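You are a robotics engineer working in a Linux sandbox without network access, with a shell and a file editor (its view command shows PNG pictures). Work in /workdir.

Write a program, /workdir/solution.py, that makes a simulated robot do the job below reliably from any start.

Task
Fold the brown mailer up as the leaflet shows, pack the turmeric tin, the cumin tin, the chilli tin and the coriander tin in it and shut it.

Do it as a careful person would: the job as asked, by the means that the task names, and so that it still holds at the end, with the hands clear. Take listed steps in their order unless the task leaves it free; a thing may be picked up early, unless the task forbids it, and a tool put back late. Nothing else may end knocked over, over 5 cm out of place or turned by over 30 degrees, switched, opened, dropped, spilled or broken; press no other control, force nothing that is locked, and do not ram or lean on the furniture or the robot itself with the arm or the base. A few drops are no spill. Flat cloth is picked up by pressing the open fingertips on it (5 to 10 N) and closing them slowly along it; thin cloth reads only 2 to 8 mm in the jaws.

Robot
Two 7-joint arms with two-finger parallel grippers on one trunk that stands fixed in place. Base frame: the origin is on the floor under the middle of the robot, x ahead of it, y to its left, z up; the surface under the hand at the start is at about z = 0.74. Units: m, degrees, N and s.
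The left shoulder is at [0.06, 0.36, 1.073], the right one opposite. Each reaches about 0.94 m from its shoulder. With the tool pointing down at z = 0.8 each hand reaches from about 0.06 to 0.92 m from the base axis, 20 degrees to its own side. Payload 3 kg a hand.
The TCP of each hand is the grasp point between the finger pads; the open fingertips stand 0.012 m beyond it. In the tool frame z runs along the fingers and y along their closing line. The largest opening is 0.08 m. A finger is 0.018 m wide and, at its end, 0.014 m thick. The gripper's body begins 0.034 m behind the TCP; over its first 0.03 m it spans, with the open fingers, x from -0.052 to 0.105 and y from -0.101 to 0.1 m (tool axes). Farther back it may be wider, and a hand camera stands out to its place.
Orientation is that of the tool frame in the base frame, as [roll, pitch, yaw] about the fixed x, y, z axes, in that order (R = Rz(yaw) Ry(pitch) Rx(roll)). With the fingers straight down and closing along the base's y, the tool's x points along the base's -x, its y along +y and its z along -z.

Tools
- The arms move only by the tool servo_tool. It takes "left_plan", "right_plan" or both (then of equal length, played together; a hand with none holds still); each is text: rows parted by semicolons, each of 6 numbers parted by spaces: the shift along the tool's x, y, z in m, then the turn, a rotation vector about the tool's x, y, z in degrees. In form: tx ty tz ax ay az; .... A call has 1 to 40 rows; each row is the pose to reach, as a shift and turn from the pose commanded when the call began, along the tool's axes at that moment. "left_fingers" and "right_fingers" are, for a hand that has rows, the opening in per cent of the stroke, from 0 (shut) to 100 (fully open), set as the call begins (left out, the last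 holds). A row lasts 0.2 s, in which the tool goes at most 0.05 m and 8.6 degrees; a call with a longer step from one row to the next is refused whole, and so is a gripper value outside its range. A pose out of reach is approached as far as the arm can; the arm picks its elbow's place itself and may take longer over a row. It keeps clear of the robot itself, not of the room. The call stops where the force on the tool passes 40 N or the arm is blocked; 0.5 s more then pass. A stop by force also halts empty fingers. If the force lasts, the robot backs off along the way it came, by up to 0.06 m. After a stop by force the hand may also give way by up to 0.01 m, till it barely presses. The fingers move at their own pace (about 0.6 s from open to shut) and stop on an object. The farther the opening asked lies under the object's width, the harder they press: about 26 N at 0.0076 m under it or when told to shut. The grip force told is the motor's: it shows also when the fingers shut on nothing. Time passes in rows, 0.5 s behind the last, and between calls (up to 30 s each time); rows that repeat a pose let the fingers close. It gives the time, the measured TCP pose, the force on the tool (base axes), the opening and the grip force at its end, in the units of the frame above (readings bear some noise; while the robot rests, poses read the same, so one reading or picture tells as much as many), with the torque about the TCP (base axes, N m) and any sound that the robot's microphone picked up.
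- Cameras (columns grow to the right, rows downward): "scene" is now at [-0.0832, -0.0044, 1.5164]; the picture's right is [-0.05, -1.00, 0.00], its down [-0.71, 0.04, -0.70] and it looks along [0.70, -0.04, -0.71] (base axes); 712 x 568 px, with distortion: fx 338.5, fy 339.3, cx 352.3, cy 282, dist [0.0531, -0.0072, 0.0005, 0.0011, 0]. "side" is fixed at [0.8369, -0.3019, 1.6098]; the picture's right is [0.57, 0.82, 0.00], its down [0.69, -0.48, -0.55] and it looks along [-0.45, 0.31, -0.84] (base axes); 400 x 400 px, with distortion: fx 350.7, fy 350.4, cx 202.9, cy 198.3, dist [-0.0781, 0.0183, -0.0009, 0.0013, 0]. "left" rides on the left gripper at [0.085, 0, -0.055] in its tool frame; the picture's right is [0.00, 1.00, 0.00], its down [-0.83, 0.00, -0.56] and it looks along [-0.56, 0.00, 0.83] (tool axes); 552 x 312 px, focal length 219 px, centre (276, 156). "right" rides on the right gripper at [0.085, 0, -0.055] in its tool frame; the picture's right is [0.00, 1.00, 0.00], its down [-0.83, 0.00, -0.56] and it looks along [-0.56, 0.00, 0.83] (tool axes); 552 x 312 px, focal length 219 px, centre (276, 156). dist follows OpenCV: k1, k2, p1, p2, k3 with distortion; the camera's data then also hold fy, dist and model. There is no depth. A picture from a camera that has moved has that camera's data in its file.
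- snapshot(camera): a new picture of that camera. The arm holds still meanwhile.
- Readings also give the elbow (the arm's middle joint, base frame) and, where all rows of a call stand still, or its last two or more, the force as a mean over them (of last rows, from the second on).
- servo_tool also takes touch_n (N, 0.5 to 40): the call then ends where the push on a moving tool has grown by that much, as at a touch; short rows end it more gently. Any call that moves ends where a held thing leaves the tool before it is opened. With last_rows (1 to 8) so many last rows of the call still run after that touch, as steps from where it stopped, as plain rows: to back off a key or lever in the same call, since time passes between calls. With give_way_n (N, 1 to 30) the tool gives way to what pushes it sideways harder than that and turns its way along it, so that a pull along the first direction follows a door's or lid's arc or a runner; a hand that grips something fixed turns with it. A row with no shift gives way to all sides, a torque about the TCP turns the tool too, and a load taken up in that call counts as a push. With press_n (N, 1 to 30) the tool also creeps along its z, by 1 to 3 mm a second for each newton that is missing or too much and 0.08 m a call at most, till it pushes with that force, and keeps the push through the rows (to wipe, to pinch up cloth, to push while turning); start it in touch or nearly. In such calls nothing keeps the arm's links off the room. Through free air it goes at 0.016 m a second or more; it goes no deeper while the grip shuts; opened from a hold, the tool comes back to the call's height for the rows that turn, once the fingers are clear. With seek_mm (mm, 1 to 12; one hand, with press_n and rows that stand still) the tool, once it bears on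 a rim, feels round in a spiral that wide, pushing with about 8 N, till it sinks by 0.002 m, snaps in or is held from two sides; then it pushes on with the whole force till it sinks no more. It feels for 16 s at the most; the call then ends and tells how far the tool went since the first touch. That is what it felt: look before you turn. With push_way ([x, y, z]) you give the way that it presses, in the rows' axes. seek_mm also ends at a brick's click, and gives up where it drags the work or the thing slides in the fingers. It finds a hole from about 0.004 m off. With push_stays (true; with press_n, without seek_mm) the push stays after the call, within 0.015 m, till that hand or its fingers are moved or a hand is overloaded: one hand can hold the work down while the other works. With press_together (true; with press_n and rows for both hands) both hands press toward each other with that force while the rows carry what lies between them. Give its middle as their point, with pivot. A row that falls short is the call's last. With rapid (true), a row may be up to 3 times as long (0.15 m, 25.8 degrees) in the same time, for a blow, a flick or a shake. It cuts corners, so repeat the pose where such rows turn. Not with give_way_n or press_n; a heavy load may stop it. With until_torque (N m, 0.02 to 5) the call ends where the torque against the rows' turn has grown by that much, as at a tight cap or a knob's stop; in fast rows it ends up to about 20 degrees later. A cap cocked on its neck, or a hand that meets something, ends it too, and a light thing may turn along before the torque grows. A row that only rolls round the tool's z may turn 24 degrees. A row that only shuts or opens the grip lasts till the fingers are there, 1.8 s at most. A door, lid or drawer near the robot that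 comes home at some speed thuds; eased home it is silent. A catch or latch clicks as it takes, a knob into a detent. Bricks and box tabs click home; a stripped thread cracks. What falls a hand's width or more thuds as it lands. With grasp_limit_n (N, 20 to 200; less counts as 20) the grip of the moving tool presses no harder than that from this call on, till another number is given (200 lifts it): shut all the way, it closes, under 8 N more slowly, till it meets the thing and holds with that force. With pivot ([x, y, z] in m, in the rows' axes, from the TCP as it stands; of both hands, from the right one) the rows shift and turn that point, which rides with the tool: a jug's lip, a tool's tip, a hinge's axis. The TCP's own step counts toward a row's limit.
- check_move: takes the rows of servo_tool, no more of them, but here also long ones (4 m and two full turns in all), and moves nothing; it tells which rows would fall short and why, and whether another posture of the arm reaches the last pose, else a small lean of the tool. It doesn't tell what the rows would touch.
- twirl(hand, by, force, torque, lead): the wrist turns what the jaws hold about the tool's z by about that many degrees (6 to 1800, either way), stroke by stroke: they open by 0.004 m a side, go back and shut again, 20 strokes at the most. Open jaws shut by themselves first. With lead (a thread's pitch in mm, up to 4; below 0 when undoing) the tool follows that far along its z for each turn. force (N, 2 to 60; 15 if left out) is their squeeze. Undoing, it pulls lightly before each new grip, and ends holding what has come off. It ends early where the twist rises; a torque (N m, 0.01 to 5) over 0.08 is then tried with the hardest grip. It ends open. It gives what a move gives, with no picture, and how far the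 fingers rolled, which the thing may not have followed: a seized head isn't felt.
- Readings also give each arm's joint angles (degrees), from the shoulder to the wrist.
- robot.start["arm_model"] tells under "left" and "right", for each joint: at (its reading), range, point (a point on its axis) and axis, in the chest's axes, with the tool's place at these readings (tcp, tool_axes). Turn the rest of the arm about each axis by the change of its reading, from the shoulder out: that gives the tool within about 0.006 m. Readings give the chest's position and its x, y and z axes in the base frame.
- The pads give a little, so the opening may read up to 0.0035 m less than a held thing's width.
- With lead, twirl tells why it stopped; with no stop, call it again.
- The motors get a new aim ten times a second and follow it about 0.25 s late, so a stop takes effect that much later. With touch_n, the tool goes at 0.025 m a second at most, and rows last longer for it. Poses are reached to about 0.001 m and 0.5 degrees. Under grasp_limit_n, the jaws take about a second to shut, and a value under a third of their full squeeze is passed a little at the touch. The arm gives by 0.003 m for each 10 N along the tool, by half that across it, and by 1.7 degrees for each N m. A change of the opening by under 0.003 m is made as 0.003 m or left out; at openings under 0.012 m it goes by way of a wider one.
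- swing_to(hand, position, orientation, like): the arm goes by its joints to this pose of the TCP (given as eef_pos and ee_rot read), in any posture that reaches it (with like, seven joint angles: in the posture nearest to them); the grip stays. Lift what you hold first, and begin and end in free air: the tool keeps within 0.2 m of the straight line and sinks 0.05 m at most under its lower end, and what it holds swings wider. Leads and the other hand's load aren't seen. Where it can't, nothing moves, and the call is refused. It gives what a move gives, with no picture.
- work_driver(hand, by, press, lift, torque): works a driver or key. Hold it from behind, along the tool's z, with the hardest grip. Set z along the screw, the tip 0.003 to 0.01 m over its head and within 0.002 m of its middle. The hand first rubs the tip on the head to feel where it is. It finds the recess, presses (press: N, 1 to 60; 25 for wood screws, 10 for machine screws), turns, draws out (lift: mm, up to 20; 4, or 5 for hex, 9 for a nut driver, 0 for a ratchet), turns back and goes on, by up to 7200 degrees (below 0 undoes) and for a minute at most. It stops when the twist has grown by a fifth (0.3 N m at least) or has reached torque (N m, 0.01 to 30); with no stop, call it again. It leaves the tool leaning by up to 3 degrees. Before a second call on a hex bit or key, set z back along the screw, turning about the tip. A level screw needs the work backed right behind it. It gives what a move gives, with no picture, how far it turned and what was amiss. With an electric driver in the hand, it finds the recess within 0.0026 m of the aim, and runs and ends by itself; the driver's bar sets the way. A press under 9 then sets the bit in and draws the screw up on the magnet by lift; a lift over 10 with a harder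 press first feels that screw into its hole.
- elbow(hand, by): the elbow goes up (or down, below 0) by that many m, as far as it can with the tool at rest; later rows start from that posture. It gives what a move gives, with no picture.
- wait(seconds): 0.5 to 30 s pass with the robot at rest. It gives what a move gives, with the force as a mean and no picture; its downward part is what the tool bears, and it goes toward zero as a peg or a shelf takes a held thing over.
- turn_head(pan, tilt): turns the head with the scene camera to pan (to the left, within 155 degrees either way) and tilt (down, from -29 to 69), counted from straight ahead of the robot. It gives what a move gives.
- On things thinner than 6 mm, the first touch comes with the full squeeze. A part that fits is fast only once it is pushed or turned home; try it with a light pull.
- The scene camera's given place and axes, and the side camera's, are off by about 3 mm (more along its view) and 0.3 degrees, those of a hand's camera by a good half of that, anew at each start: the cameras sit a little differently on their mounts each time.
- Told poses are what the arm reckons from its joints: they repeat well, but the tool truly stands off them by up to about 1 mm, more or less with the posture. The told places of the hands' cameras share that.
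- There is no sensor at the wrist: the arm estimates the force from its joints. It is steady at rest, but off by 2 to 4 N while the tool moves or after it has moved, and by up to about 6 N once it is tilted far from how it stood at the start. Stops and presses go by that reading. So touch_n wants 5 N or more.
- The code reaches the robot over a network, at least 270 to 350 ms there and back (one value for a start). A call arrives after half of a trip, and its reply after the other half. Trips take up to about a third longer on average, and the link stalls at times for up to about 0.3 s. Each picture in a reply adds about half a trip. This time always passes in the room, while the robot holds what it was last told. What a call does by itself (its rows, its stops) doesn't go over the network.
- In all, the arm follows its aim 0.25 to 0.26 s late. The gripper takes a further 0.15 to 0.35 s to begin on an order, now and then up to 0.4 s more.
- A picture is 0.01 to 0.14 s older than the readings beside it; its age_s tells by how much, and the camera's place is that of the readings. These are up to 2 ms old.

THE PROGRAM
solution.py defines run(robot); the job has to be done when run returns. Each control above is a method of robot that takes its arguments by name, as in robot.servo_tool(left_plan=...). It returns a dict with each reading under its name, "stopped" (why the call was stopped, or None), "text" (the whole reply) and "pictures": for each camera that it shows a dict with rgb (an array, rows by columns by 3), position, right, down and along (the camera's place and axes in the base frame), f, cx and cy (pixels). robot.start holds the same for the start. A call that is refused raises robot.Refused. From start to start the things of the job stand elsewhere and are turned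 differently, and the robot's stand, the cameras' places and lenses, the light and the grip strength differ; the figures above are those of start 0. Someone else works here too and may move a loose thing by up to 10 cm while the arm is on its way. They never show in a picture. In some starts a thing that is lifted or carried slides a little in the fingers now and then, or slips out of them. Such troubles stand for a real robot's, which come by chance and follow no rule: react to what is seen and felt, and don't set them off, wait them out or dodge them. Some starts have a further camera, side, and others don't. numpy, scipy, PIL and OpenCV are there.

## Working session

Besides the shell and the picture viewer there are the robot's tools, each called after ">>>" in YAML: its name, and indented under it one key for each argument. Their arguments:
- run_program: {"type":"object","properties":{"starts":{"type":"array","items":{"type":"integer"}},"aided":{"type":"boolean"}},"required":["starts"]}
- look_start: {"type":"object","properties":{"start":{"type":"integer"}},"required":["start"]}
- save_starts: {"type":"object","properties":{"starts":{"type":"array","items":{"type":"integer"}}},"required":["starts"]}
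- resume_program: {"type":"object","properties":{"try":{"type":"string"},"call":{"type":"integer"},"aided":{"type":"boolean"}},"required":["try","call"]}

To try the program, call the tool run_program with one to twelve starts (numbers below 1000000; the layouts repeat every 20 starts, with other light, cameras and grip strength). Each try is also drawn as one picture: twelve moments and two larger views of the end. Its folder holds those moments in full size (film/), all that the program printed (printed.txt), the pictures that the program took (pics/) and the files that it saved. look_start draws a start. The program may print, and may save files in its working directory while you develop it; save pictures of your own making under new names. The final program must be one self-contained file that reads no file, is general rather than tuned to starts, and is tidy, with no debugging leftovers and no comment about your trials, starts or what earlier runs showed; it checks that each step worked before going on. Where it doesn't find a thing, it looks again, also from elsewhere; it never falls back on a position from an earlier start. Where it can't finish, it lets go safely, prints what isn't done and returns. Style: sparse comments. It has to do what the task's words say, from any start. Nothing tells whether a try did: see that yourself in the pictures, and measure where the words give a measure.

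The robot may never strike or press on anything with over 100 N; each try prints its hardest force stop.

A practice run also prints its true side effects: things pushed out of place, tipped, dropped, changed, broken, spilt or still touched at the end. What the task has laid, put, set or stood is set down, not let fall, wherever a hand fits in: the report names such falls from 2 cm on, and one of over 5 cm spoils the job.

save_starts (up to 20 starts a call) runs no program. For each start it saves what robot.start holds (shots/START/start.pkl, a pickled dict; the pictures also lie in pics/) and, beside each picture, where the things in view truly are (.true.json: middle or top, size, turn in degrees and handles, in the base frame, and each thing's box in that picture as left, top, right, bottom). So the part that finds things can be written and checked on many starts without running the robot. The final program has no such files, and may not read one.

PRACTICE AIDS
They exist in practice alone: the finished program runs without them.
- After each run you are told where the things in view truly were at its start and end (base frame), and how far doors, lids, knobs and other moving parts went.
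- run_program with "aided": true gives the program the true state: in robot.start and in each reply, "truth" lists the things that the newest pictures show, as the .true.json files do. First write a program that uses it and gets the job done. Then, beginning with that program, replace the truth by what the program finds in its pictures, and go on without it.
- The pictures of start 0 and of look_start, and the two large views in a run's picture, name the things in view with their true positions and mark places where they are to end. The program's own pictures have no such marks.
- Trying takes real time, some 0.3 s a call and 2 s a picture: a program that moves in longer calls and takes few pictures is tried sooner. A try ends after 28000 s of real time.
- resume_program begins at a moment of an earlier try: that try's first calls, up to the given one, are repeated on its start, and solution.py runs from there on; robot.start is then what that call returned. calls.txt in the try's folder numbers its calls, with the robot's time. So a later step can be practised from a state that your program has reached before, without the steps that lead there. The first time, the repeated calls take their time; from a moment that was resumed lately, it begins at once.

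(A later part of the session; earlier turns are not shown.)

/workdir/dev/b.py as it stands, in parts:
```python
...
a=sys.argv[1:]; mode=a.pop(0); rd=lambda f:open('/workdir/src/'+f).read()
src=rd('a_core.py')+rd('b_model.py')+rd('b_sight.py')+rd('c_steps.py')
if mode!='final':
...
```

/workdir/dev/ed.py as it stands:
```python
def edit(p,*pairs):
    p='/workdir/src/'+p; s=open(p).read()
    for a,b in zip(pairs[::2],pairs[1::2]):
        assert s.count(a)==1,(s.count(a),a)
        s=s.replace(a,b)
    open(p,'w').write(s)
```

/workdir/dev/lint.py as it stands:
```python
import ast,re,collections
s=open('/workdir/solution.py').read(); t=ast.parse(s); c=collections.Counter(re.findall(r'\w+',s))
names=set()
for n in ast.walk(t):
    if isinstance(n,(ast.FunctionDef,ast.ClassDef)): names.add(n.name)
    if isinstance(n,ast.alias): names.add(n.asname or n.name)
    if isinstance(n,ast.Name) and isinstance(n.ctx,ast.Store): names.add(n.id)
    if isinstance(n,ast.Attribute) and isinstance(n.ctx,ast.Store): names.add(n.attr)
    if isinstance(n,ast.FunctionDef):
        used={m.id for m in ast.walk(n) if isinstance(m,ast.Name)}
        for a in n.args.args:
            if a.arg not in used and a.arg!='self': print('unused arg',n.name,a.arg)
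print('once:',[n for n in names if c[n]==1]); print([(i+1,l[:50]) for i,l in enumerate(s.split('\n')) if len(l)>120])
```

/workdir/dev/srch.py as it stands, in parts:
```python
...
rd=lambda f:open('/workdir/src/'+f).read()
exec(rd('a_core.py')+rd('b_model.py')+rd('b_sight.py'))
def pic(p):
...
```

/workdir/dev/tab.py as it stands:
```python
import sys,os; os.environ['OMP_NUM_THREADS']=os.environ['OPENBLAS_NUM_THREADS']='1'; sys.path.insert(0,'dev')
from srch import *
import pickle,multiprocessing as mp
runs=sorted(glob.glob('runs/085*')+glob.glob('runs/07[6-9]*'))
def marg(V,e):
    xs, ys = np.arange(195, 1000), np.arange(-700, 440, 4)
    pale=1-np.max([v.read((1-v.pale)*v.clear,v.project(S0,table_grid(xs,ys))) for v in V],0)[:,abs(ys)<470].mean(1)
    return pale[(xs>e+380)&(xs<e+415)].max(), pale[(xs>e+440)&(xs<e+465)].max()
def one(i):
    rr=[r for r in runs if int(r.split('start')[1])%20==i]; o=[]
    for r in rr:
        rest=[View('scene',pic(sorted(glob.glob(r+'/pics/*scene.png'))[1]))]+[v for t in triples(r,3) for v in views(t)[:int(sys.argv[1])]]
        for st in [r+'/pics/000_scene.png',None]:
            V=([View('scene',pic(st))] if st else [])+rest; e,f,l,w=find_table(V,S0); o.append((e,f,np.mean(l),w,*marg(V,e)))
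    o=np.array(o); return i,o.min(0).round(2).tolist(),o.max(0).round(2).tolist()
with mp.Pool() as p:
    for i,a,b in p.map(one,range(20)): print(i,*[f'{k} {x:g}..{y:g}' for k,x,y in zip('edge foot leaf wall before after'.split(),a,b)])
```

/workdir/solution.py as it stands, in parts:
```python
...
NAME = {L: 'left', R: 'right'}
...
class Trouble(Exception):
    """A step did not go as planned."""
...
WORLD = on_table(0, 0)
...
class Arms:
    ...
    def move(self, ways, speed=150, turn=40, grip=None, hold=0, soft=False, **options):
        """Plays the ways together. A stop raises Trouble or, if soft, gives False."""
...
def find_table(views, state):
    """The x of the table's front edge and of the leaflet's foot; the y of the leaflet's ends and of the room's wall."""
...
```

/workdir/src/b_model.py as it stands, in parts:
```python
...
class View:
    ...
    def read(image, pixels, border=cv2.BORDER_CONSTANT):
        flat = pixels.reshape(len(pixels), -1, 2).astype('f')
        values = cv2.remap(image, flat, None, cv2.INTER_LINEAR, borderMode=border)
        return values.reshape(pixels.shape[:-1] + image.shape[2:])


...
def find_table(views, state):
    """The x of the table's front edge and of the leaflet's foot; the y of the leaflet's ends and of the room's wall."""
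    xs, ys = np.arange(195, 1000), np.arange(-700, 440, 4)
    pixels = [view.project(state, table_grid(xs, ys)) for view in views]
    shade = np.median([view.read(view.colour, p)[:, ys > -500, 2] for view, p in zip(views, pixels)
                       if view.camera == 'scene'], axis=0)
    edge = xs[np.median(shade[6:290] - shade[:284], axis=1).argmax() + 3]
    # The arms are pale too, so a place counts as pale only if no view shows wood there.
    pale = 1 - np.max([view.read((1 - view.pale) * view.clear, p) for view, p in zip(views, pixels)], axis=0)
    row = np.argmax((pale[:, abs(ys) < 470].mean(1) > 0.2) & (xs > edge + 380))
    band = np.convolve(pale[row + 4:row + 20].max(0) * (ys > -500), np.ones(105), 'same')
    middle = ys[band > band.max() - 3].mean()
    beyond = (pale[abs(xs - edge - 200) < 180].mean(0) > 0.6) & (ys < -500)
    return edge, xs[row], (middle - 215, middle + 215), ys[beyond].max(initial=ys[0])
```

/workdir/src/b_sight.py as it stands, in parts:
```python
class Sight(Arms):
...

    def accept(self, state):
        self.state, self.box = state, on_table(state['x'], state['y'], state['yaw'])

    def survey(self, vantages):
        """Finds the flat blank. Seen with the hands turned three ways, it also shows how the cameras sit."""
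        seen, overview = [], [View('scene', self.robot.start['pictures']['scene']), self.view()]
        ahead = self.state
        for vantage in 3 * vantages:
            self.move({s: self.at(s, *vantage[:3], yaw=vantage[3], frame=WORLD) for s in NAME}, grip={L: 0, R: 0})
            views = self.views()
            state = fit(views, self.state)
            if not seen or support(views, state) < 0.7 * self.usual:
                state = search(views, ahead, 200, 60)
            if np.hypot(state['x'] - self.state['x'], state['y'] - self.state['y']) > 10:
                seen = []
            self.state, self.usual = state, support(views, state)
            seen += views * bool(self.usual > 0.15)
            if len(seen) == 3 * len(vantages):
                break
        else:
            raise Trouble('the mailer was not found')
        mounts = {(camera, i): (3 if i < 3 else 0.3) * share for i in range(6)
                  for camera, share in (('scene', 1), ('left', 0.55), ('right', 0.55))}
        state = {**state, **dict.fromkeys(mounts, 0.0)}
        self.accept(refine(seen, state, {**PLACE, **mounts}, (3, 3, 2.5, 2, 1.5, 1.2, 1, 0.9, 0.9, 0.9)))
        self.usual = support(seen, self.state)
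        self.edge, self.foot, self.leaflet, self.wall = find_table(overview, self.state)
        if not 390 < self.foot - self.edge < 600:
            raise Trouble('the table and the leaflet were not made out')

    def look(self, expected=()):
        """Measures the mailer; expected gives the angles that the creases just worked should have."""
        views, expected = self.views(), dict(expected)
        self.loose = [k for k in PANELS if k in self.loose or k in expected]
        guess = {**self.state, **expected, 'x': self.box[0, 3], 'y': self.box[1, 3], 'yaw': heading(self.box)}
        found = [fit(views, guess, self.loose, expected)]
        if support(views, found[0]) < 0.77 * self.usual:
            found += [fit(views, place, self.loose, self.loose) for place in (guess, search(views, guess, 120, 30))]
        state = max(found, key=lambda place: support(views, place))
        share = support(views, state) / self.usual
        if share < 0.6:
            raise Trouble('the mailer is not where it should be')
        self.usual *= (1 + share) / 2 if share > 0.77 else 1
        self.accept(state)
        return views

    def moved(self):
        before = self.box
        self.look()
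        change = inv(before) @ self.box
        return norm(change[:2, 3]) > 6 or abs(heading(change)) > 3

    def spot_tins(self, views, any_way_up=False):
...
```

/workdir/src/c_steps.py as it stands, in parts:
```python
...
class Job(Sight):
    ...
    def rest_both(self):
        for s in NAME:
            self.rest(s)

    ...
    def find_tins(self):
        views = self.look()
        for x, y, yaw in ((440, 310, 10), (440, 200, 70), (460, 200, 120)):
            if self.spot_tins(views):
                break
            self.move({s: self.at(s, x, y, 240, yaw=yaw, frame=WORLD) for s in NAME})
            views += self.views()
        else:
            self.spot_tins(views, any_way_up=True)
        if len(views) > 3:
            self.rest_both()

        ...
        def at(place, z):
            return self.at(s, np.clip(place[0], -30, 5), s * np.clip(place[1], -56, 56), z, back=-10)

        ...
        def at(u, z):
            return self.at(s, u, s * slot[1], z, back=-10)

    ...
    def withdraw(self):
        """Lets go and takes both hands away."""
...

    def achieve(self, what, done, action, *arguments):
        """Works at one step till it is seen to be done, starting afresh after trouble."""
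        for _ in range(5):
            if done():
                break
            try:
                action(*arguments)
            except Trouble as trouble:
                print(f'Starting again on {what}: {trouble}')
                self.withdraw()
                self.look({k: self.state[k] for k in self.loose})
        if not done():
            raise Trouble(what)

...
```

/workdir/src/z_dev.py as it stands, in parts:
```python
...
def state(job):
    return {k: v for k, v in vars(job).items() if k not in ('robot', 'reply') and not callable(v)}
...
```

View /tmp/a.png

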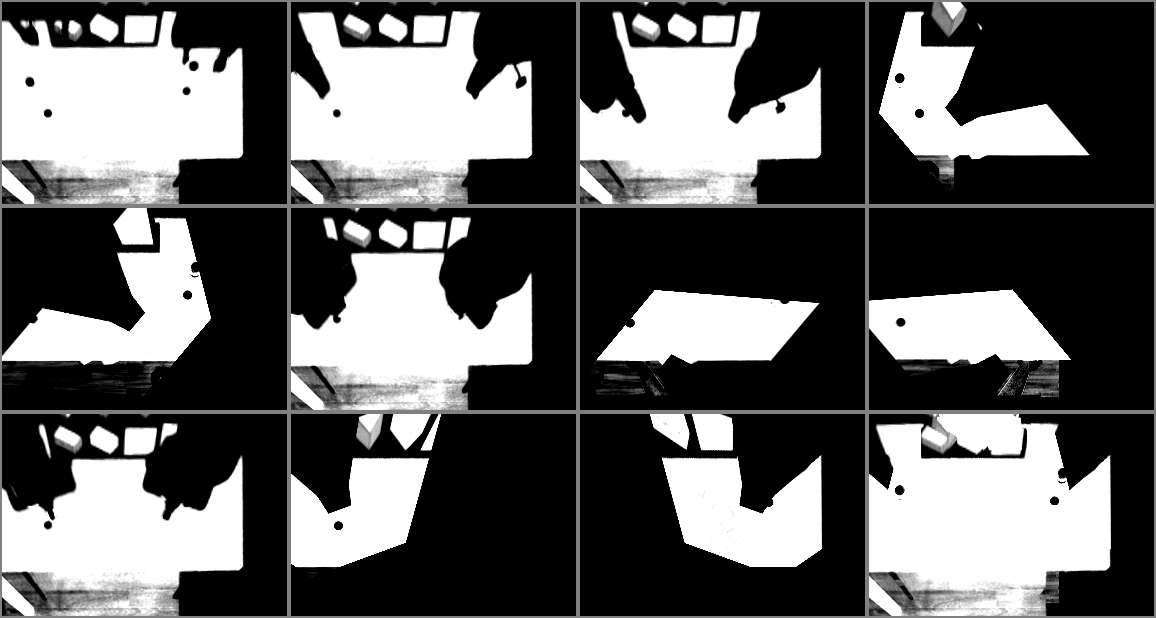

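```bash
cd /workdir && python3 - <<'EOF'
import sys; sys.path.insert(0,'dev')
from ed import edit
edit('b_model.py',
 "    row = np.argmax((pale[:, abs(ys) < 470].mean(1) > 0.2) & (xs > edge + 380))\n    band = np.convolve(pale[row + 4:row + 20].max(0) * (ys > -500), np.ones(105), 'same')\n",
 "    onset = pale * (1 - np.roll(pale, 25, axis=0))\n    row = np.argmax((onset[:, abs(ys) < 470].mean(1) > 0.2) & (xs > edge + 380))\n    band = np.convolve(onset[row + 4:row + 20].max(0) * (ys > -500), np.ones(105), 'same')\n")
EOF
python3 - <<'EOF'
s=open('/workdir/dev/tab.py').read()
s=s.replace("for v in V],0)[:,abs(ys)<470].mean(1)","for v in V],0); pale=(pale*(1-np.roll(pale,25,0)))[:,abs(ys)<470].mean(1)")
open('/workdir/dev/tab.py','w').write(s)
EOF
timeout 560 python3 dev/tab.py 3
```

```text
0 edge 288..295 foot 723..729 leaf 6..8 wall -540..-532 before 0..0.03 after 0.43..0.53
1 edge 284..289 foot 727..730 leaf -72..-70 wall -640..-628 before 0..0.01 after 0.38..0.51
2 edge 293..295 foot 727..732 leaf -26..-22 wall -600..-580 before 0.03..0.07 after 0.44..0.52
3 edge 285..296 foot 725..735 leaf 18..20 wall -540..-536 before 0.05..0.09 after 0.45..0.53
4 edge 289..293 foot 724..728 leaf 20..22 wall -540..-532 before 0..0.03 after 0.45..0.54
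5 edge 340..345 foot 776..785 leaf -32..-28 wall -588..-584 before 0.03..0.12 after 0.45..0.51
6 edge 232..245 foot 674..681 leaf -32..-30 wall -584..-580 before 0..0.04 after 0.34..0.46
7 edge 344..347 foot 778..782 leaf 20..20 wall -536..-532 before 0.02..0.11 after 0.45..0.51
8 edge 241..241 foot 679..681 leaf -16..-14 wall -584..-584 before 0..0 after 0.46..0.48
9 edge 234..248 foot 669..679 leaf -16..-14 wall -584..-576 before 0.02..0.04 after 0.36..0.45
10 edge 293..293 foot 729..733 leaf -46..-44 wall -592..-588 before 0.02..0.03 after 0.46..0.54
11 edge 334..340 foot 774..778 leaf 20..20 wall -540..-532 before 0..0.08 after 0.39..0.51
12 edge 340..343 foot 766..773 leaf -180..-158 wall -644..-632 before 0..0.09 after 0.38..0.48
13 edge 293..298 foot 732..736 leaf -20..-18 wall -588..-584 before 0.04..0.08 after 0.37..0.53
14 edge 387..396 foot 823..836 leaf 20..20 wall -540..-532 before 0..0.1 after 0.45..0.57
15 edge 293..293 foot 731..735 leaf -58..-56 wall -540..-536 before 0.03..0.03 after 0.46..0.54
16 edge 390..392 foot 826..831 leaf -116..-108 wall -640..-632 before 0.01..0.11 after 0.43..0.47
17 edge 388..389 foot 826..832 leaf -84..-80 wall -640..-636 before 0.02..0.1 after 0.45..0.5
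18 edge 289..294 foot 720..727 leaf 40..42 wall -540..-536 before 0.02..0.04 after 0.41..0.52
19 edge 291..291 foot 725..728 leaf -52..-52 wall -640..-636 before 0..0.02 after 0.46..0.54
```

```bash
cd /workdir && python3 - <<'EOF'
import sys; sys.path.insert(0,'dev')
from ed import edit
edit('b_sight.py',
 "    def accept(self, state):",
 '''    def look_around(self, views, enough):
        """Adds views from higher up and other sides till they are enough."""
        for x, y, yaw in ((440, 310, 10), (440, 200, 70), (460, 200, 120)):
            if enough(views):
                return True
            self.move({s: self.at(s, x, y, 240, yaw=yaw, frame=WORLD) for s in NAME})
            views += self.views()
        return enough(views)

    def accept(self, state):''',
 '''        self.edge, self.foot, self.leaflet, self.wall = find_table(overview, self.state)
        if not 390 < self.foot - self.edge < 600:
            raise Trouble('the table and the leaflet were not made out')

    def look(self, expected=()):
        """Measures the mailer; expected gives the angles that the creases just worked should have."""
        views, expected = self.views(), dict(expected)
''','''        if not self.look_around(overview + seen, self.map_table):
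            raise Trouble('the table and the leaflet were not made out')

    def map_table(self, views):
        self.edge, self.foot, self.leaflet, self.wall = find_table(views, self.state)
        return 390 < self.foot - self.edge < 600

    def measure(self, views, expected):
        """Measures the mailer; expected gives the angles that the creases just worked should have."""
''',
 '''        if share < 0.6:
            raise Trouble('the mailer is not where it should be')
        self.usual *= (1 + share) / 2 if share > 0.77 else 1
        self.accept(state)
        return views
''','''        if share < 0.6:
            return False
        self.usual *= (1 + share) / 2 if share > 0.77 else 1
        self.accept(state)
        return True

    def look(self, expected=()):
        views = self.views()
        if not self.measure(views, dict(expected)):
            raise Trouble('the mailer is not where it should be')
        return views
''')
edit('c_steps.py',
 '''        for x, y, yaw in ((440, 310, 10), (440, 200, 70), (460, 200, 120)):
            if self.spot_tins(views):
                break
            self.move({s: self.at(s, x, y, 240, yaw=yaw, frame=WORLD) for s in NAME})
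            views += self.views()
        else:
''','''        if not self.look_around(views, self.spot_tins):
''',
 "    def achieve(self, what,",
 '''    def start_afresh(self):
        self.withdraw()
        creases = {k: self.state[k] for k in self.loose}
        if not self.look_around(self.views(), lambda views: self.measure(views[-3:], creases)):
            raise Trouble('the mailer was not found again')
        self.rest_both()

    def achieve(self, what,''',
 '''                self.withdraw()
                self.look({k: self.state[k] for k in self.loose})
''','''                self.start_afresh()
''')
EOF
python3 dev/b.py final && python3 dev/lint.py; cp solution.py dev/final_v3.py; grep -n "look\|survey" src/z_dev.py | cut -c1-160
```

```text
once: ['run']
[]
60:STEPS = 'survey grab park pack slide_tin drag_to_edge raise_front take_front carry let_go bend_back push_back raise_back fold_ear roll_side prop_lid leave_li
85:_look = Sight.look; ERR = {}
86:def look(self, expected=()):
88:    try: return _look(self, expected)
94:Sight.look = look
```

>>> run_program:
  starts: [17012,347,326,344,380,304,379,362,349,345,352,334]

```text
start 17012: the program ran to its end; ended at 1753 s after 881 calls; force stops 2, the hardest at 55 N; side effects: none; picture: runs/091_start17012/film.png
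truly, at the start (base frame, m): brown mailer middle [0.498, -0.035, 0.741], turned -61.0 degrees; turmeric tin middle [0.598, 0.22, 0.753], turned -164.0 degrees; brown mailer inside top [0.501, -0.033, 0.743], turned -61.0 degrees; cumin tin middle [0.841, 0.101, 0.753], turned 56.0 degrees; chilli tin middle [0.662, -0.299, 0.753], turned 16.0 degrees; coriander tin middle [0.601, -0.416, 0.753], turned -143.0 degrees; brown mailer left lid wing middle [0.589, 0.134, 0.741], turned to 0.0 degrees (shut 90.0, open 0.0); brown mailer tuck flap middle [0.704, 0.082, 0.741], turned to -0.0 degrees (shut 90.0, open 0.0); brown mailer lid middle [0.638, 0.045, 0.741], turned to -0.0 degrees (shut 90.0, open 0.0); brown mailer left back ear middle [0.511, 0.104, 0.741], turned to 0.0 degrees (shut 90.0, open 0.0); brown mailer back wall middle [0.569, 0.005, 0.741], turned to -0.0 degrees (shut 90.0, open 0.0); brown mailer right lid wing middle [0.689, -0.044, 0.741], turned to 0.0 degrees (shut 90.0, open 0.0); brown mailer right inner wall middle [0.587, -0.193, 0.741], turned to 0.0 degrees (shut 90.0, open 0.0); brown mailer right front ear middle [0.484, -0.173, 0.741], turned to -0.0 degrees (shut 90.0, open 0.0); brown mailer right wall top middle [0.572, -0.167, 0.741], turned to 0.0 degrees (shut 90.0, open 0.0); brown mailer left outer wall middle [0.438, 0.071, 0.741], turned to -0.0 degrees (shut 90.0, open 0.0)
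truly, at the end (base frame, m): brown mailer middle [0.504, 0.002, 0.741], turned -88.0 degrees; turmeric tin middle [0.482, 0.031, 0.756], turned -131.0 degrees; brown mailer inside top [0.508, 0.002, 0.743], turned -88.0 degrees; cumin tin middle [0.527, 0.034, 0.756], turned 127.0 degrees; chilli tin middle [0.529, -0.027, 0.756], turned -10.0 degrees; coriander tin middle [0.486, -0.029, 0.756], turned -171.0 degrees; brown mailer left wall top middle [0.501, 0.092, 0.797], turned to 90.5 degrees (shut 90.0, open 0.0); brown mailer right wall top middle [0.507, -0.088, 0.797], turned to 90.0 degrees (shut 90.0, open 0.0); brown mailer left outer wall middle [0.501, 0.095, 0.769], turned to 89.5 degrees (shut 90.0, open 0.0); brown mailer left back ear middle [0.531, 0.093, 0.767], turned to 89.5 degrees (shut 90.0, open 0.0); brown mailer right outer wall middle [0.507, -0.092, 0.769], turned to 89.5 degrees (shut 90.0, open 0.0); brown mailer left inner wall middle [0.501, 0.088, 0.769], turned to 88.8 degrees (shut 90.0, open 0.0); brown mailer left lid wing middle [0.501, 0.084, 0.775], turned to 88.8 degrees (shut 90.0, open 0.0); brown mailer right back ear middle [0.537, -0.087, 0.767], turned to 89.5 degrees (shut 90.0, open 0.0); brown mailer left front ear middle [0.47, 0.091, 0.768], turned to 89.5 degrees (shut 90.0, open 0.0); brown mailer right inner wall middle [0.507, -0.084, 0.77], turned to 89.3 degrees (shut 90.0, open 0.0)
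truly, parts that move: brown mailer left lid wing turns from 90 (shut) to 0 (open) degrees: 0 at the start, 0 to 172 on the way, 88.8 at the end; brown mailer tuck flap turns from 90 (shut) to 0 (open) degrees: -0 at the start, -0.6 to 110.8 on the way, 89.4 at the end; brown mailer lid turns from 90 (shut) to 0 (open) degrees: -0 at the start, -1.1 to 90.2 on the way, 90.2 at the end; brown mailer left back ear turns from 90 (shut) to 0 (open) degrees: 0 at the start, -5 to 126 on the way, 89.5 at the end; brown mailer back wall turns from 90 (shut) to 0 (open) degrees: -0 at the start, -0 to 91.4 on the way, 91.2 at the end; brown mailer right lid wing turns from 90 (shut) to 0 (open) degrees: 0 at the start, -0.6 to 164.4 on the way, 88.8 at the end; brown mailer right inner wall turns from 90 (shut) to 0 (open) degrees: 0 at the start, 0 to 109.6 on the way, 89.3 at the end; brown mailer right front ear turns from 90 (shut) to 0 (open) degrees: -0 at the start, -20 to 158.5 on the way, 89.5 at the end
Starting again on packing the tins: stopped in row 1 (left hand): the force on the tool passed its limit at 55 N (the readings are from after the stop); the commanded pose is now the measured one
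Starting again on packing the tins: stopped in row 1 (left hand): the force on the tool passed its limit at 53 N (the readings are from after the stop); the commanded pose is now the measured one

start 347: the program ran to its end; ended at 1129 s after 535 calls; force stops 0; side effects: none; picture: runs/091_start347/film.png
truly, at the start (base frame, m): brown mailer middle [0.484, 0.061, 0.741], turned -93.0 degrees; turmeric tin middle [0.588, 0.27, 0.753], turned -65.0 degrees; brown mailer inside top [0.488, 0.061, 0.743], turned -93.0 degrees; cumin tin middle [0.7, 0.245, 0.753], turned -164.0 degrees; chilli tin middle [0.582, -0.232, 0.753], turned -159.0 degrees; coriander tin middle [0.658, -0.208, 0.753], turned 52.0 degrees; brown mailer right inner wall middle [0.474, -0.121, 0.741], turned to 0.0 degrees (shut 90.0, open 0.0); brown mailer right wall top middle [0.476, -0.091, 0.741], turned to 0.0 degrees (shut 90.0, open 0.0); brown mailer right back ear middle [0.558, -0.056, 0.741], turned to 0.0 degrees (shut 90.0, open 0.0); brown mailer right outer wall middle [0.477, -0.06, 0.741], turned to -0.0 degrees (shut 90.0, open 0.0); brown mailer right lid wing middle [0.64, -0.049, 0.741], turned to 0.0 degrees (shut 90.0, open 0.0); brown mailer right front ear middle [0.398, -0.048, 0.741], turned to -0.0 degrees (shut 90.0, open 0.0); brown mailer left inner wall middle [0.493, 0.243, 0.741], turned to 0.0 degrees (shut 90.0, open 0.0); brown mailer left wall top middle [0.492, 0.213, 0.741], turned to 0.0 degrees (shut 90.0, open 0.0); brown mailer left outer wall middle [0.49, 0.182, 0.741], turned to -0.0 degrees (shut 90.0, open 0.0); brown mailer left back ear middle [0.57, 0.17, 0.741], turned to 0.0 degrees (shut 90.0, open 0.0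)
truly, at the end (base frame, m): brown mailer middle [0.508, 0.001, 0.741], turned -87.0 degrees; turmeric tin middle [0.488, 0.031, 0.756], turned -32.0 degrees; brown mailer inside top [0.512, 0.002, 0.743], turned -87.0 degrees; cumin tin middle [0.532, 0.033, 0.756], turned -121.0 degrees; chilli tin middle [0.488, -0.03, 0.756], turned 173.0 degrees; coriander tin middle [0.534, -0.027, 0.756], turned -9.0 degrees; brown mailer left wall top middle [0.503, 0.092, 0.797], turned to 90.4 degrees (shut 90.0, open 0.0); brown mailer right wall top middle [0.512, -0.089, 0.796], turned to 90.8 degrees (shut 90.0, open 0.0); brown mailer left outer wall middle [0.503, 0.095, 0.769], turned to 89.5 degrees (shut 90.0, open 0.0); brown mailer right outer wall middle [0.512, -0.092, 0.769], turned to 89.5 degrees (shut 90.0, open 0.0); brown mailer left back ear middle [0.533, 0.093, 0.767], turned to 89.5 degrees (shut 90.0, open 0.0); brown mailer left inner wall middle [0.503, 0.088, 0.769], turned to 88.9 degrees (shut 90.0, open 0.0); brown mailer left lid wing middle [0.503, 0.082, 0.776], turned to 93.1 degrees (shut 90.0, open 0.0); brown mailer right front ear middle [0.481, -0.09, 0.768], turned to 89.5 degrees (shut 90.0, open 0.0); brown mailer right lid wing middle [0.511, -0.081, 0.776], turned to 88.8 degrees (shut 90.0, open 0.0); brown mailer right inner wall middle [0.512, -0.085, 0.769], turned to 88.5 degrees (shut 90.0, open 0.0)
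truly, parts that move: brown mailer right inner wall turns from 90 (shut) to 0 (open) degrees: 0 at the start, 0 to 109.7 on the way, 88.5 at the end; brown mailer right wall top turns from 90 (shut) to 0 (open) degrees: 0 at the start, 0 to 96.9 on the way, 90.8 at the end; brown mailer right back ear turns from 90 (shut) to 0 (open) degrees: 0 at the start, -1.3 to 124.7 on the way, 89.5 at the end; brown mailer right outer wall turns from 90 (shut) to 0 (open) degrees: -0 at the start, -0 to 90.5 on the way, 89.5 at the end; brown mailer right lid wing turns from 90 (shut) to 0 (open) degrees: 0 at the start, 0 to 164.1 on the way, 88.8 at the end; brown mailer right front ear turns from 90 (shut) to 0 (open) degrees: -0 at the start, -19.3 to 158.8 on the way, 89.5 at the end; brown mailer left inner wall turns from 90 (shut) to 0 (open) degrees: 0 at the start, 0 to 108.6 on the way, 88.9 at the end; brown mailer left wall top turns from 90 (shut) to 0 (open) degrees: 0 at the start, -0.1 to 98.7 on the way, 90.4 at the end

start 326: the program ran to its end; ended at 1171 s after 534 calls; force stops 0; side effects: none; picture: runs/091_start326/film.png
truly, at the start (base frame, m): brown mailer middle [0.38, -0.076, 0.741], turned -113.0 degrees; turmeric tin middle [0.514, 0.264, 0.753], turned -75.0 degrees; brown mailer inside top [0.384, -0.078, 0.743], turned -113.0 degrees; cumin tin middle [0.578, 0.197, 0.753], turned -108.0 degrees; chilli tin middle [0.354, -0.324, 0.753], turned -56.0 degrees; coriander tin middle [0.632, -0.281, 0.753], turned -102.0 degrees; brown mailer left inner wall middle [0.45, 0.092, 0.741], turned to 0.0 degrees (shut 90.0, open 0.0); brown mailer left wall top middle [0.439, 0.064, 0.741], turned to 0.0 degrees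 (shut 90.0, open 0.0); brown mailer left outer wall middle [0.427, 0.035, 0.741], turned to -0.0 degrees (shut 90.0, open 0.0); brown mailer left back ear middle [0.498, -0.002, 0.741], turned to 0.0 degrees (shut 90.0, open 0.0); brown mailer left front ear middle [0.35, 0.059, 0.741], turned to -0.0 degrees (shut 90.0, open 0.0); brown mailer right lid wing middle [0.491, -0.233, 0.741], turned to 0.0 degrees (shut 90.0, open 0.0); brown mailer tuck flap middle [0.6, -0.168, 0.741], turned to -0.0 degrees (shut 90.0, open 0.0); leaflet middle [0.731, -0.03, 0.887], turned -90.0 degrees; leaflet middle [0.882, -0.275, 0.885], turned 90.0 degrees; brown mailer left lid wing middle [0.569, -0.044, 0.741], turned to 0.0 degrees (shut 90.0, open 0.0)
truly, at the end (base frame, m): brown mailer middle [0.488, 0.003, 0.741], turned -87.0 degrees; turmeric tin middle [0.467, 0.031, 0.756], turned -33.0 degrees; brown mailer inside top [0.492, 0.003, 0.743], turned -87.0 degrees; cumin tin middle [0.511, 0.034, 0.756], turned -49.0 degrees; chilli tin middle [0.471, -0.028, 0.756], turned -96.0 degrees; coriander tin middle [0.514, -0.025, 0.756], turned -121.0 degrees; brown mailer left wall top middle [0.484, 0.093, 0.796], turned to 90.7 degrees (shut 90.0, open 0.0); brown mailer right wall top middle [0.492, -0.087, 0.797], turned to 90.1 degrees (shut 90.0, open 0.0); brown mailer left outer wall middle [0.484, 0.096, 0.769], turned to 89.5 degrees (shut 90.0, open 0.0); brown mailer left back ear middle [0.514, 0.094, 0.767], turned to 89.5 degrees (shut 90.0, open 0.0); brown mailer right outer wall middle [0.492, -0.091, 0.769], turned to 89.5 degrees (shut 90.0, open 0.0); brown mailer left lid wing middle [0.484, 0.085, 0.776], turned to 88.8 degrees (shut 90.0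, open 0.0); brown mailer left inner wall middle [0.484, 0.089, 0.769], turned to 88.5 degrees (shut 90.0, open 0.0); brown mailer right back ear middle [0.522, -0.086, 0.767], turned to 89.5 degrees (shut 90.0, open 0.0); brown mailer right lid wing middle [0.491, -0.08, 0.776], turned to 88.8 degrees (shut 90.0, open 0.0); brown mailer right inner wall middle [0.492, -0.084, 0.769], turned to 89.1 degrees (shut 90.0, open 0.0)
truly, parts that move: brown mailer left inner wall turns from 90 (shut) to 0 (open) degrees: 0 at the start, 0 to 104.5 on the way, 88.5 at the end; brown mailer left wall top turns from 90 (shut) to 0 (open) degrees: 0 at the start, -0.2 to 98.6 on the way, 90.7 at the end; brown mailer left outer wall turns from 90 (shut) to 0 (open) degrees: -0 at the start, -0.6 to 90.5 on the way, 89.5 at the end; brown mailer left back ear turns from 90 (shut) to 0 (open) degrees: 0 at the start, -5 to 126 on the way, 89.5 at the end; brown mailer left front ear turns from 90 (shut) to 0 (open) degrees: -0 at the start, -20.9 to 160 on the way, 89.5 at the end; brown mailer right lid wing turns from 90 (shut) to 0 (open) degrees: 0 at the start, -0.7 to 163 on the way, 88.8 at the end; brown mailer tuck flap turns from 90 (shut) to 0 (open) degrees: -0 at the start, -0.7 to 112.3 on the way, 90.2 at the end; brown mailer left lid wing turns from 90 (shut) to 0 (open) degrees: 0 at the start, 0 to 172 on the way, 88.8 at the end

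start 344: the program ran to its end; ended at 1134 s after 513 calls; force stops 0; side effects: none; picture: runs/091_start344/film.png
truly, at the start (base frame, m): brown mailer middle [0.403, 0.087, 0.741], turned -113.0 degrees; turmeric tin middle [0.572, 0.368, 0.753], turned -123.0 degrees; brown mailer inside top [0.406, 0.086, 0.743], turned -113.0 degrees; cumin tin middle [0.619, 0.25, 0.753], turned -28.0 degrees; chilli tin middle [0.557, -0.293, 0.753], turned 26.0 degrees; coriander tin middle [0.582, -0.162, 0.753], turned 177.0 degrees; leaflet middle [0.781, 0.02, 0.887], turned -90.0 degrees; brown mailer tuck flap middle [0.621, -0.007, 0.741], turned to -0.0 degrees (shut 90.0, open 0.0); brown mailer left inner wall middle [0.475, 0.255, 0.741], turned to 0.0 degrees (shut 90.0, open 0.0); brown mailer right lid wing middle [0.511, -0.071, 0.741], turned to 0.0 degrees (shut 90.0, open 0.0); brown mailer left wall top middle [0.463, 0.227, 0.741], turned to 0.0 degrees (shut 90.0, open 0.0); brown mailer left outer wall middle [0.451, 0.198, 0.741], turned to -0.0 degrees (shut 90.0, open 0.0); leaflet middle [0.931, -0.225, 0.885], turned 90.0 degrees; brown mailer lid middle [0.551, 0.023, 0.741], turned to -0.0 degrees (shut 90.0, open 0.0); brown mailer left front ear middle [0.374, 0.223, 0.741], turned to -0.0 degrees (shut 90.0, open 0.0); brown mailer left back ear middle [0.521, 0.16, 0.741], turned to 0.0 degrees (shut 90.0, open 0.0)
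truly, at the end (base frame, m): brown mailer middle [0.504, -0.001, 0.741], turned -88.0 degrees; turmeric tin middle [0.483, 0.029, 0.756], turned -90.0 degrees; brown mailer inside top [0.508, -0.001, 0.743], turned -88.0 degrees; cumin tin middle [0.529, 0.032, 0.756], turned 14.0 degrees; chilli tin middle [0.486, -0.032, 0.756], turned -2.0 degrees; coriander tin middle [0.53, -0.028, 0.756], turned 126.0 degrees; brown mailer right wall top middle [0.508, -0.091, 0.797], turned to 90.3 degrees (shut 90.0, open 0.0); brown mailer left wall top middle [0.501, 0.089, 0.796], turned to 90.7 degrees (shut 90.0, open 0.0); brown mailer right outer wall middle [0.508, -0.094, 0.769], turned to 89.5 degrees (shut 90.0, open 0.0); brown mailer left outer wall middle [0.5, 0.093, 0.769], turned to 89.5 degrees (shut 90.0, open 0.0); brown mailer left back ear middle [0.53, 0.09, 0.767], turned to 89.5 degrees (shut 90.0, open 0.0); brown mailer right back ear middle [0.538, -0.09, 0.767], turned to 89.5 degrees (shut 90.0, open 0.0); brown mailer right lid wing middle [0.507, -0.083, 0.776], turned to 88.8 degrees (shut 90.0, open 0.0); brown mailer right inner wall middle [0.508, -0.087, 0.769], turned to 89.0 degrees (shut 90.0, open 0.0); brown mailer left lid wing middle [0.501, 0.082, 0.776], turned to 88.8 degrees (shut 90.0, open 0.0); brown mailer left inner wall middle [0.501, 0.086, 0.769], turned to 88.6 degrees (shut 90.0, open 0.0)
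truly, parts that move: brown mailer tuck flap turns from 90 (shut) to 0 (open) degrees: -0 at the start, -0.8 to 113.7 on the way, 90 at the end; brown mailer left inner wall turns from 90 (shut) to 0 (open) degrees: 0 at the start, 0 to 104.2 on the way, 88.6 at the end; brown mailer right lid wing turns from 90 (shut) to 0 (open) degrees: 0 at the start, -0.4 to 164.7 on the way, 88.8 at the end; brown mailer left wall top turns from 90 (shut) to 0 (open) degrees: 0 at the start, -0.1 to 99 on the way, 90.7 at the end; brown mailer left outer wall turns from 90 (shut) to 0 (open) degrees: -0 at the start, -0.2 to 90.5 on the way, 89.5 at the end; brown mailer lid turns from 90 (shut) to 0 (open) degrees: -0 at the start, -1.8 to 89.6 on the way, 89.6 at the end; brown mailer left front ear turns from 90 (shut) to 0 (open) degrees: -0 at the start, -18.7 to 158.9 on the way, 89.5 at the end; brown mailer left back ear turns from 90 (shut) to 0 (open) degrees: 0 at the start, -4.9 to 124.3 on the way, 89.5 at the end

start 380: the program ran to its end; ended at 1086 s after 520 calls; force stops 0; side effects: none; picture: runs/091_start380/film.png
truly, at the start (base frame, m): brown mailer middle [0.42, 0.064, 0.741], turned -97.0 degrees; turmeric tin middle [0.405, 0.341, 0.753], turned -118.0 degrees; brown mailer inside top [0.424, 0.063, 0.743], turned -97.0 degrees; cumin tin middle [0.536, 0.339, 0.753], turned -164.0 degrees; chilli tin middle [0.635, -0.181, 0.753], turned -173.0 degrees; coriander tin middle [0.569, -0.312, 0.753], turned -176.0 degrees; brown mailer left inner wall middle [0.443, 0.245, 0.741], turned to 0.0 degrees (shut 90.0, open 0.0); brown mailer left wall top middle [0.439, 0.214, 0.741], turned to 0.0 degrees (shut 90.0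, open 0.0); brown mailer left outer wall middle [0.435, 0.184, 0.741], turned to -0.0 degrees (shut 90.0, open 0.0); brown mailer left back ear middle [0.514, 0.166, 0.741], turned to 0.0 degrees (shut 90.0, open 0.0); brown mailer left front ear middle [0.355, 0.186, 0.741], turned to -0.0 degrees (shut 90.0, open 0.0); brown mailer left lid wing middle [0.594, 0.145, 0.741], turned to 0.0 degrees (shut 90.0, open 0.0); brown mailer right lid wing middle [0.568, -0.058, 0.741], turned to 0.0 degrees (shut 90.0, open 0.0); leaflet middle [0.779, 0.008, 0.887], turned -89.0 degrees; brown mailer right back ear middle [0.486, -0.059, 0.741], turned to 0.0 degrees (shut 90.0, open 0.0); brown mailer back wall middle [0.501, 0.054, 0.741], turned to -0.0 degrees (shut 90.0, open 0.0)
truly, at the end (base frame, m): brown mailer middle [0.499, 0.005, 0.741], turned -82.0 degrees; turmeric tin middle [0.475, 0.033, 0.756], turned -77.0 degrees; brown mailer inside top [0.503, 0.006, 0.743], turned -82.0 degrees; cumin tin middle [0.521, 0.039, 0.756], turned -116.0 degrees; chilli tin middle [0.528, -0.022, 0.756], turned 154.0 degrees; coriander tin middle [0.483, -0.027, 0.756], turned 162.0 degrees; brown mailer left wall top middle [0.487, 0.095, 0.796], turned to 90.8 degrees (shut 90.0, open 0.0); brown mailer right wall top middle [0.511, -0.084, 0.797], turned to 90.3 degrees (shut 90.0, open 0.0); brown mailer left back ear middle [0.516, 0.099, 0.767], turned to 89.5 degrees (shut 90.0, open 0.0); brown mailer left outer wall middle [0.486, 0.098, 0.769], turned to 89.5 degrees (shut 90.0, open 0.0); brown mailer left lid wing middle [0.488, 0.087, 0.776], turned to 88.8 degrees (shut 90.0, open 0.0); brown mailer left inner wall middle [0.487, 0.091, 0.769], turned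 to 88.4 degrees (shut 90.0, open 0.0); brown mailer right outer wall middle [0.512, -0.087, 0.769], turned to 89.5 degrees (shut 90.0, open 0.0); brown mailer right front ear middle [0.481, -0.088, 0.768], turned to 89.5 degrees (shut 90.0, open 0.0); brown mailer right lid wing middle [0.51, -0.076, 0.776], turned to 88.8 degrees (shut 90.0, open 0.0); brown mailer right inner wall middle [0.511, -0.08, 0.769], turned to 89.0 degrees (shut 90.0, open 0.0)
truly, parts that move: brown mailer left inner wall turns from 90 (shut) to 0 (open) degrees: 0 at the start, 0 to 104.7 on the way, 88.4 at the end; brown mailer left wall top turns from 90 (shut) to 0 (open) degrees: 0 at the start, -0.1 to 98.4 on the way, 90.8 at the end; brown mailer left outer wall turns from 90 (shut) to 0 (open) degrees: -0 at the start, -0.4 to 90.5 on the way, 89.5 at the end; brown mailer left back ear turns from 90 (shut) to 0 (open) degrees: 0 at the start, -3.9 to 126.3 on the way, 89.5 at the end; brown mailer left front ear turns from 90 (shut) to 0 (open) degrees: -0 at the start, -18.8 to 158.5 on the way, 89.5 at the end; brown mailer left lid wing turns from 90 (shut) to 0 (open) degrees: 0 at the start, 0 to 172 on the way, 88.8 at the end; brown mailer right lid wing turns from 90 (shut) to 0 (open) degrees: 0 at the start, 0 to 164 on the way, 88.8 at the end; brown mailer right back ear turns from 90 (shut) to 0 (open) degrees: 0 at the start, -1.2 to 127.2 on the way, 89.5 at the end

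start 304: the program ran to its end; ended at 648 s after 238 calls; force stops 1, the hardest at 40 N; side effects: none; picture: runs/091_start304/film.png
truly, at the start (base frame, m): brown mailer middle [0.402, 0.088, 0.741], turned -113.0 degrees; turmeric tin middle [0.572, 0.368, 0.753], turned -122.0 degrees; brown mailer inside top [0.406, 0.086, 0.743], turned -113.0 degrees; cumin tin middle [0.619, 0.251, 0.753], turned -28.0 degrees; chilli tin middle [0.557, -0.293, 0.753], turned 26.0 degrees; coriander tin middle [0.582, -0.162, 0.753], turned 177.0 degrees; brown mailer left inner wall middle [0.475, 0.255, 0.741], turned to 0.0 degrees (shut 90.0, open 0.0); leaflet middle [0.781, 0.02, 0.887], turned -90.0 degrees; brown mailer left wall top middle [0.463, 0.227, 0.741], turned to 0.0 degrees (shut 90.0, open 0.0); brown mailer right lid wing middle [0.511, -0.07, 0.741], turned to 0.0 degrees (shut 90.0, open 0.0); brown mailer tuck flap middle [0.621, -0.007, 0.741], turned to -0.0 degrees (shut 90.0, open 0.0); brown mailer left outer wall middle [0.45, 0.199, 0.741], turned to -0.0 degrees (shut 90.0, open 0.0); brown mailer left back ear middle [0.521, 0.16, 0.741], turned to 0.0 degrees (shut 90.0, open 0.0); brown mailer left front ear middle [0.374, 0.224, 0.741], turned to -0.0 degrees (shut 90.0, open 0.0); leaflet middle [0.932, -0.225, 0.885], turned 90.0 degrees; brown mailer lid middle [0.551, 0.023, 0.741], turned to -0.0 degrees (shut 90.0, open 0.0)
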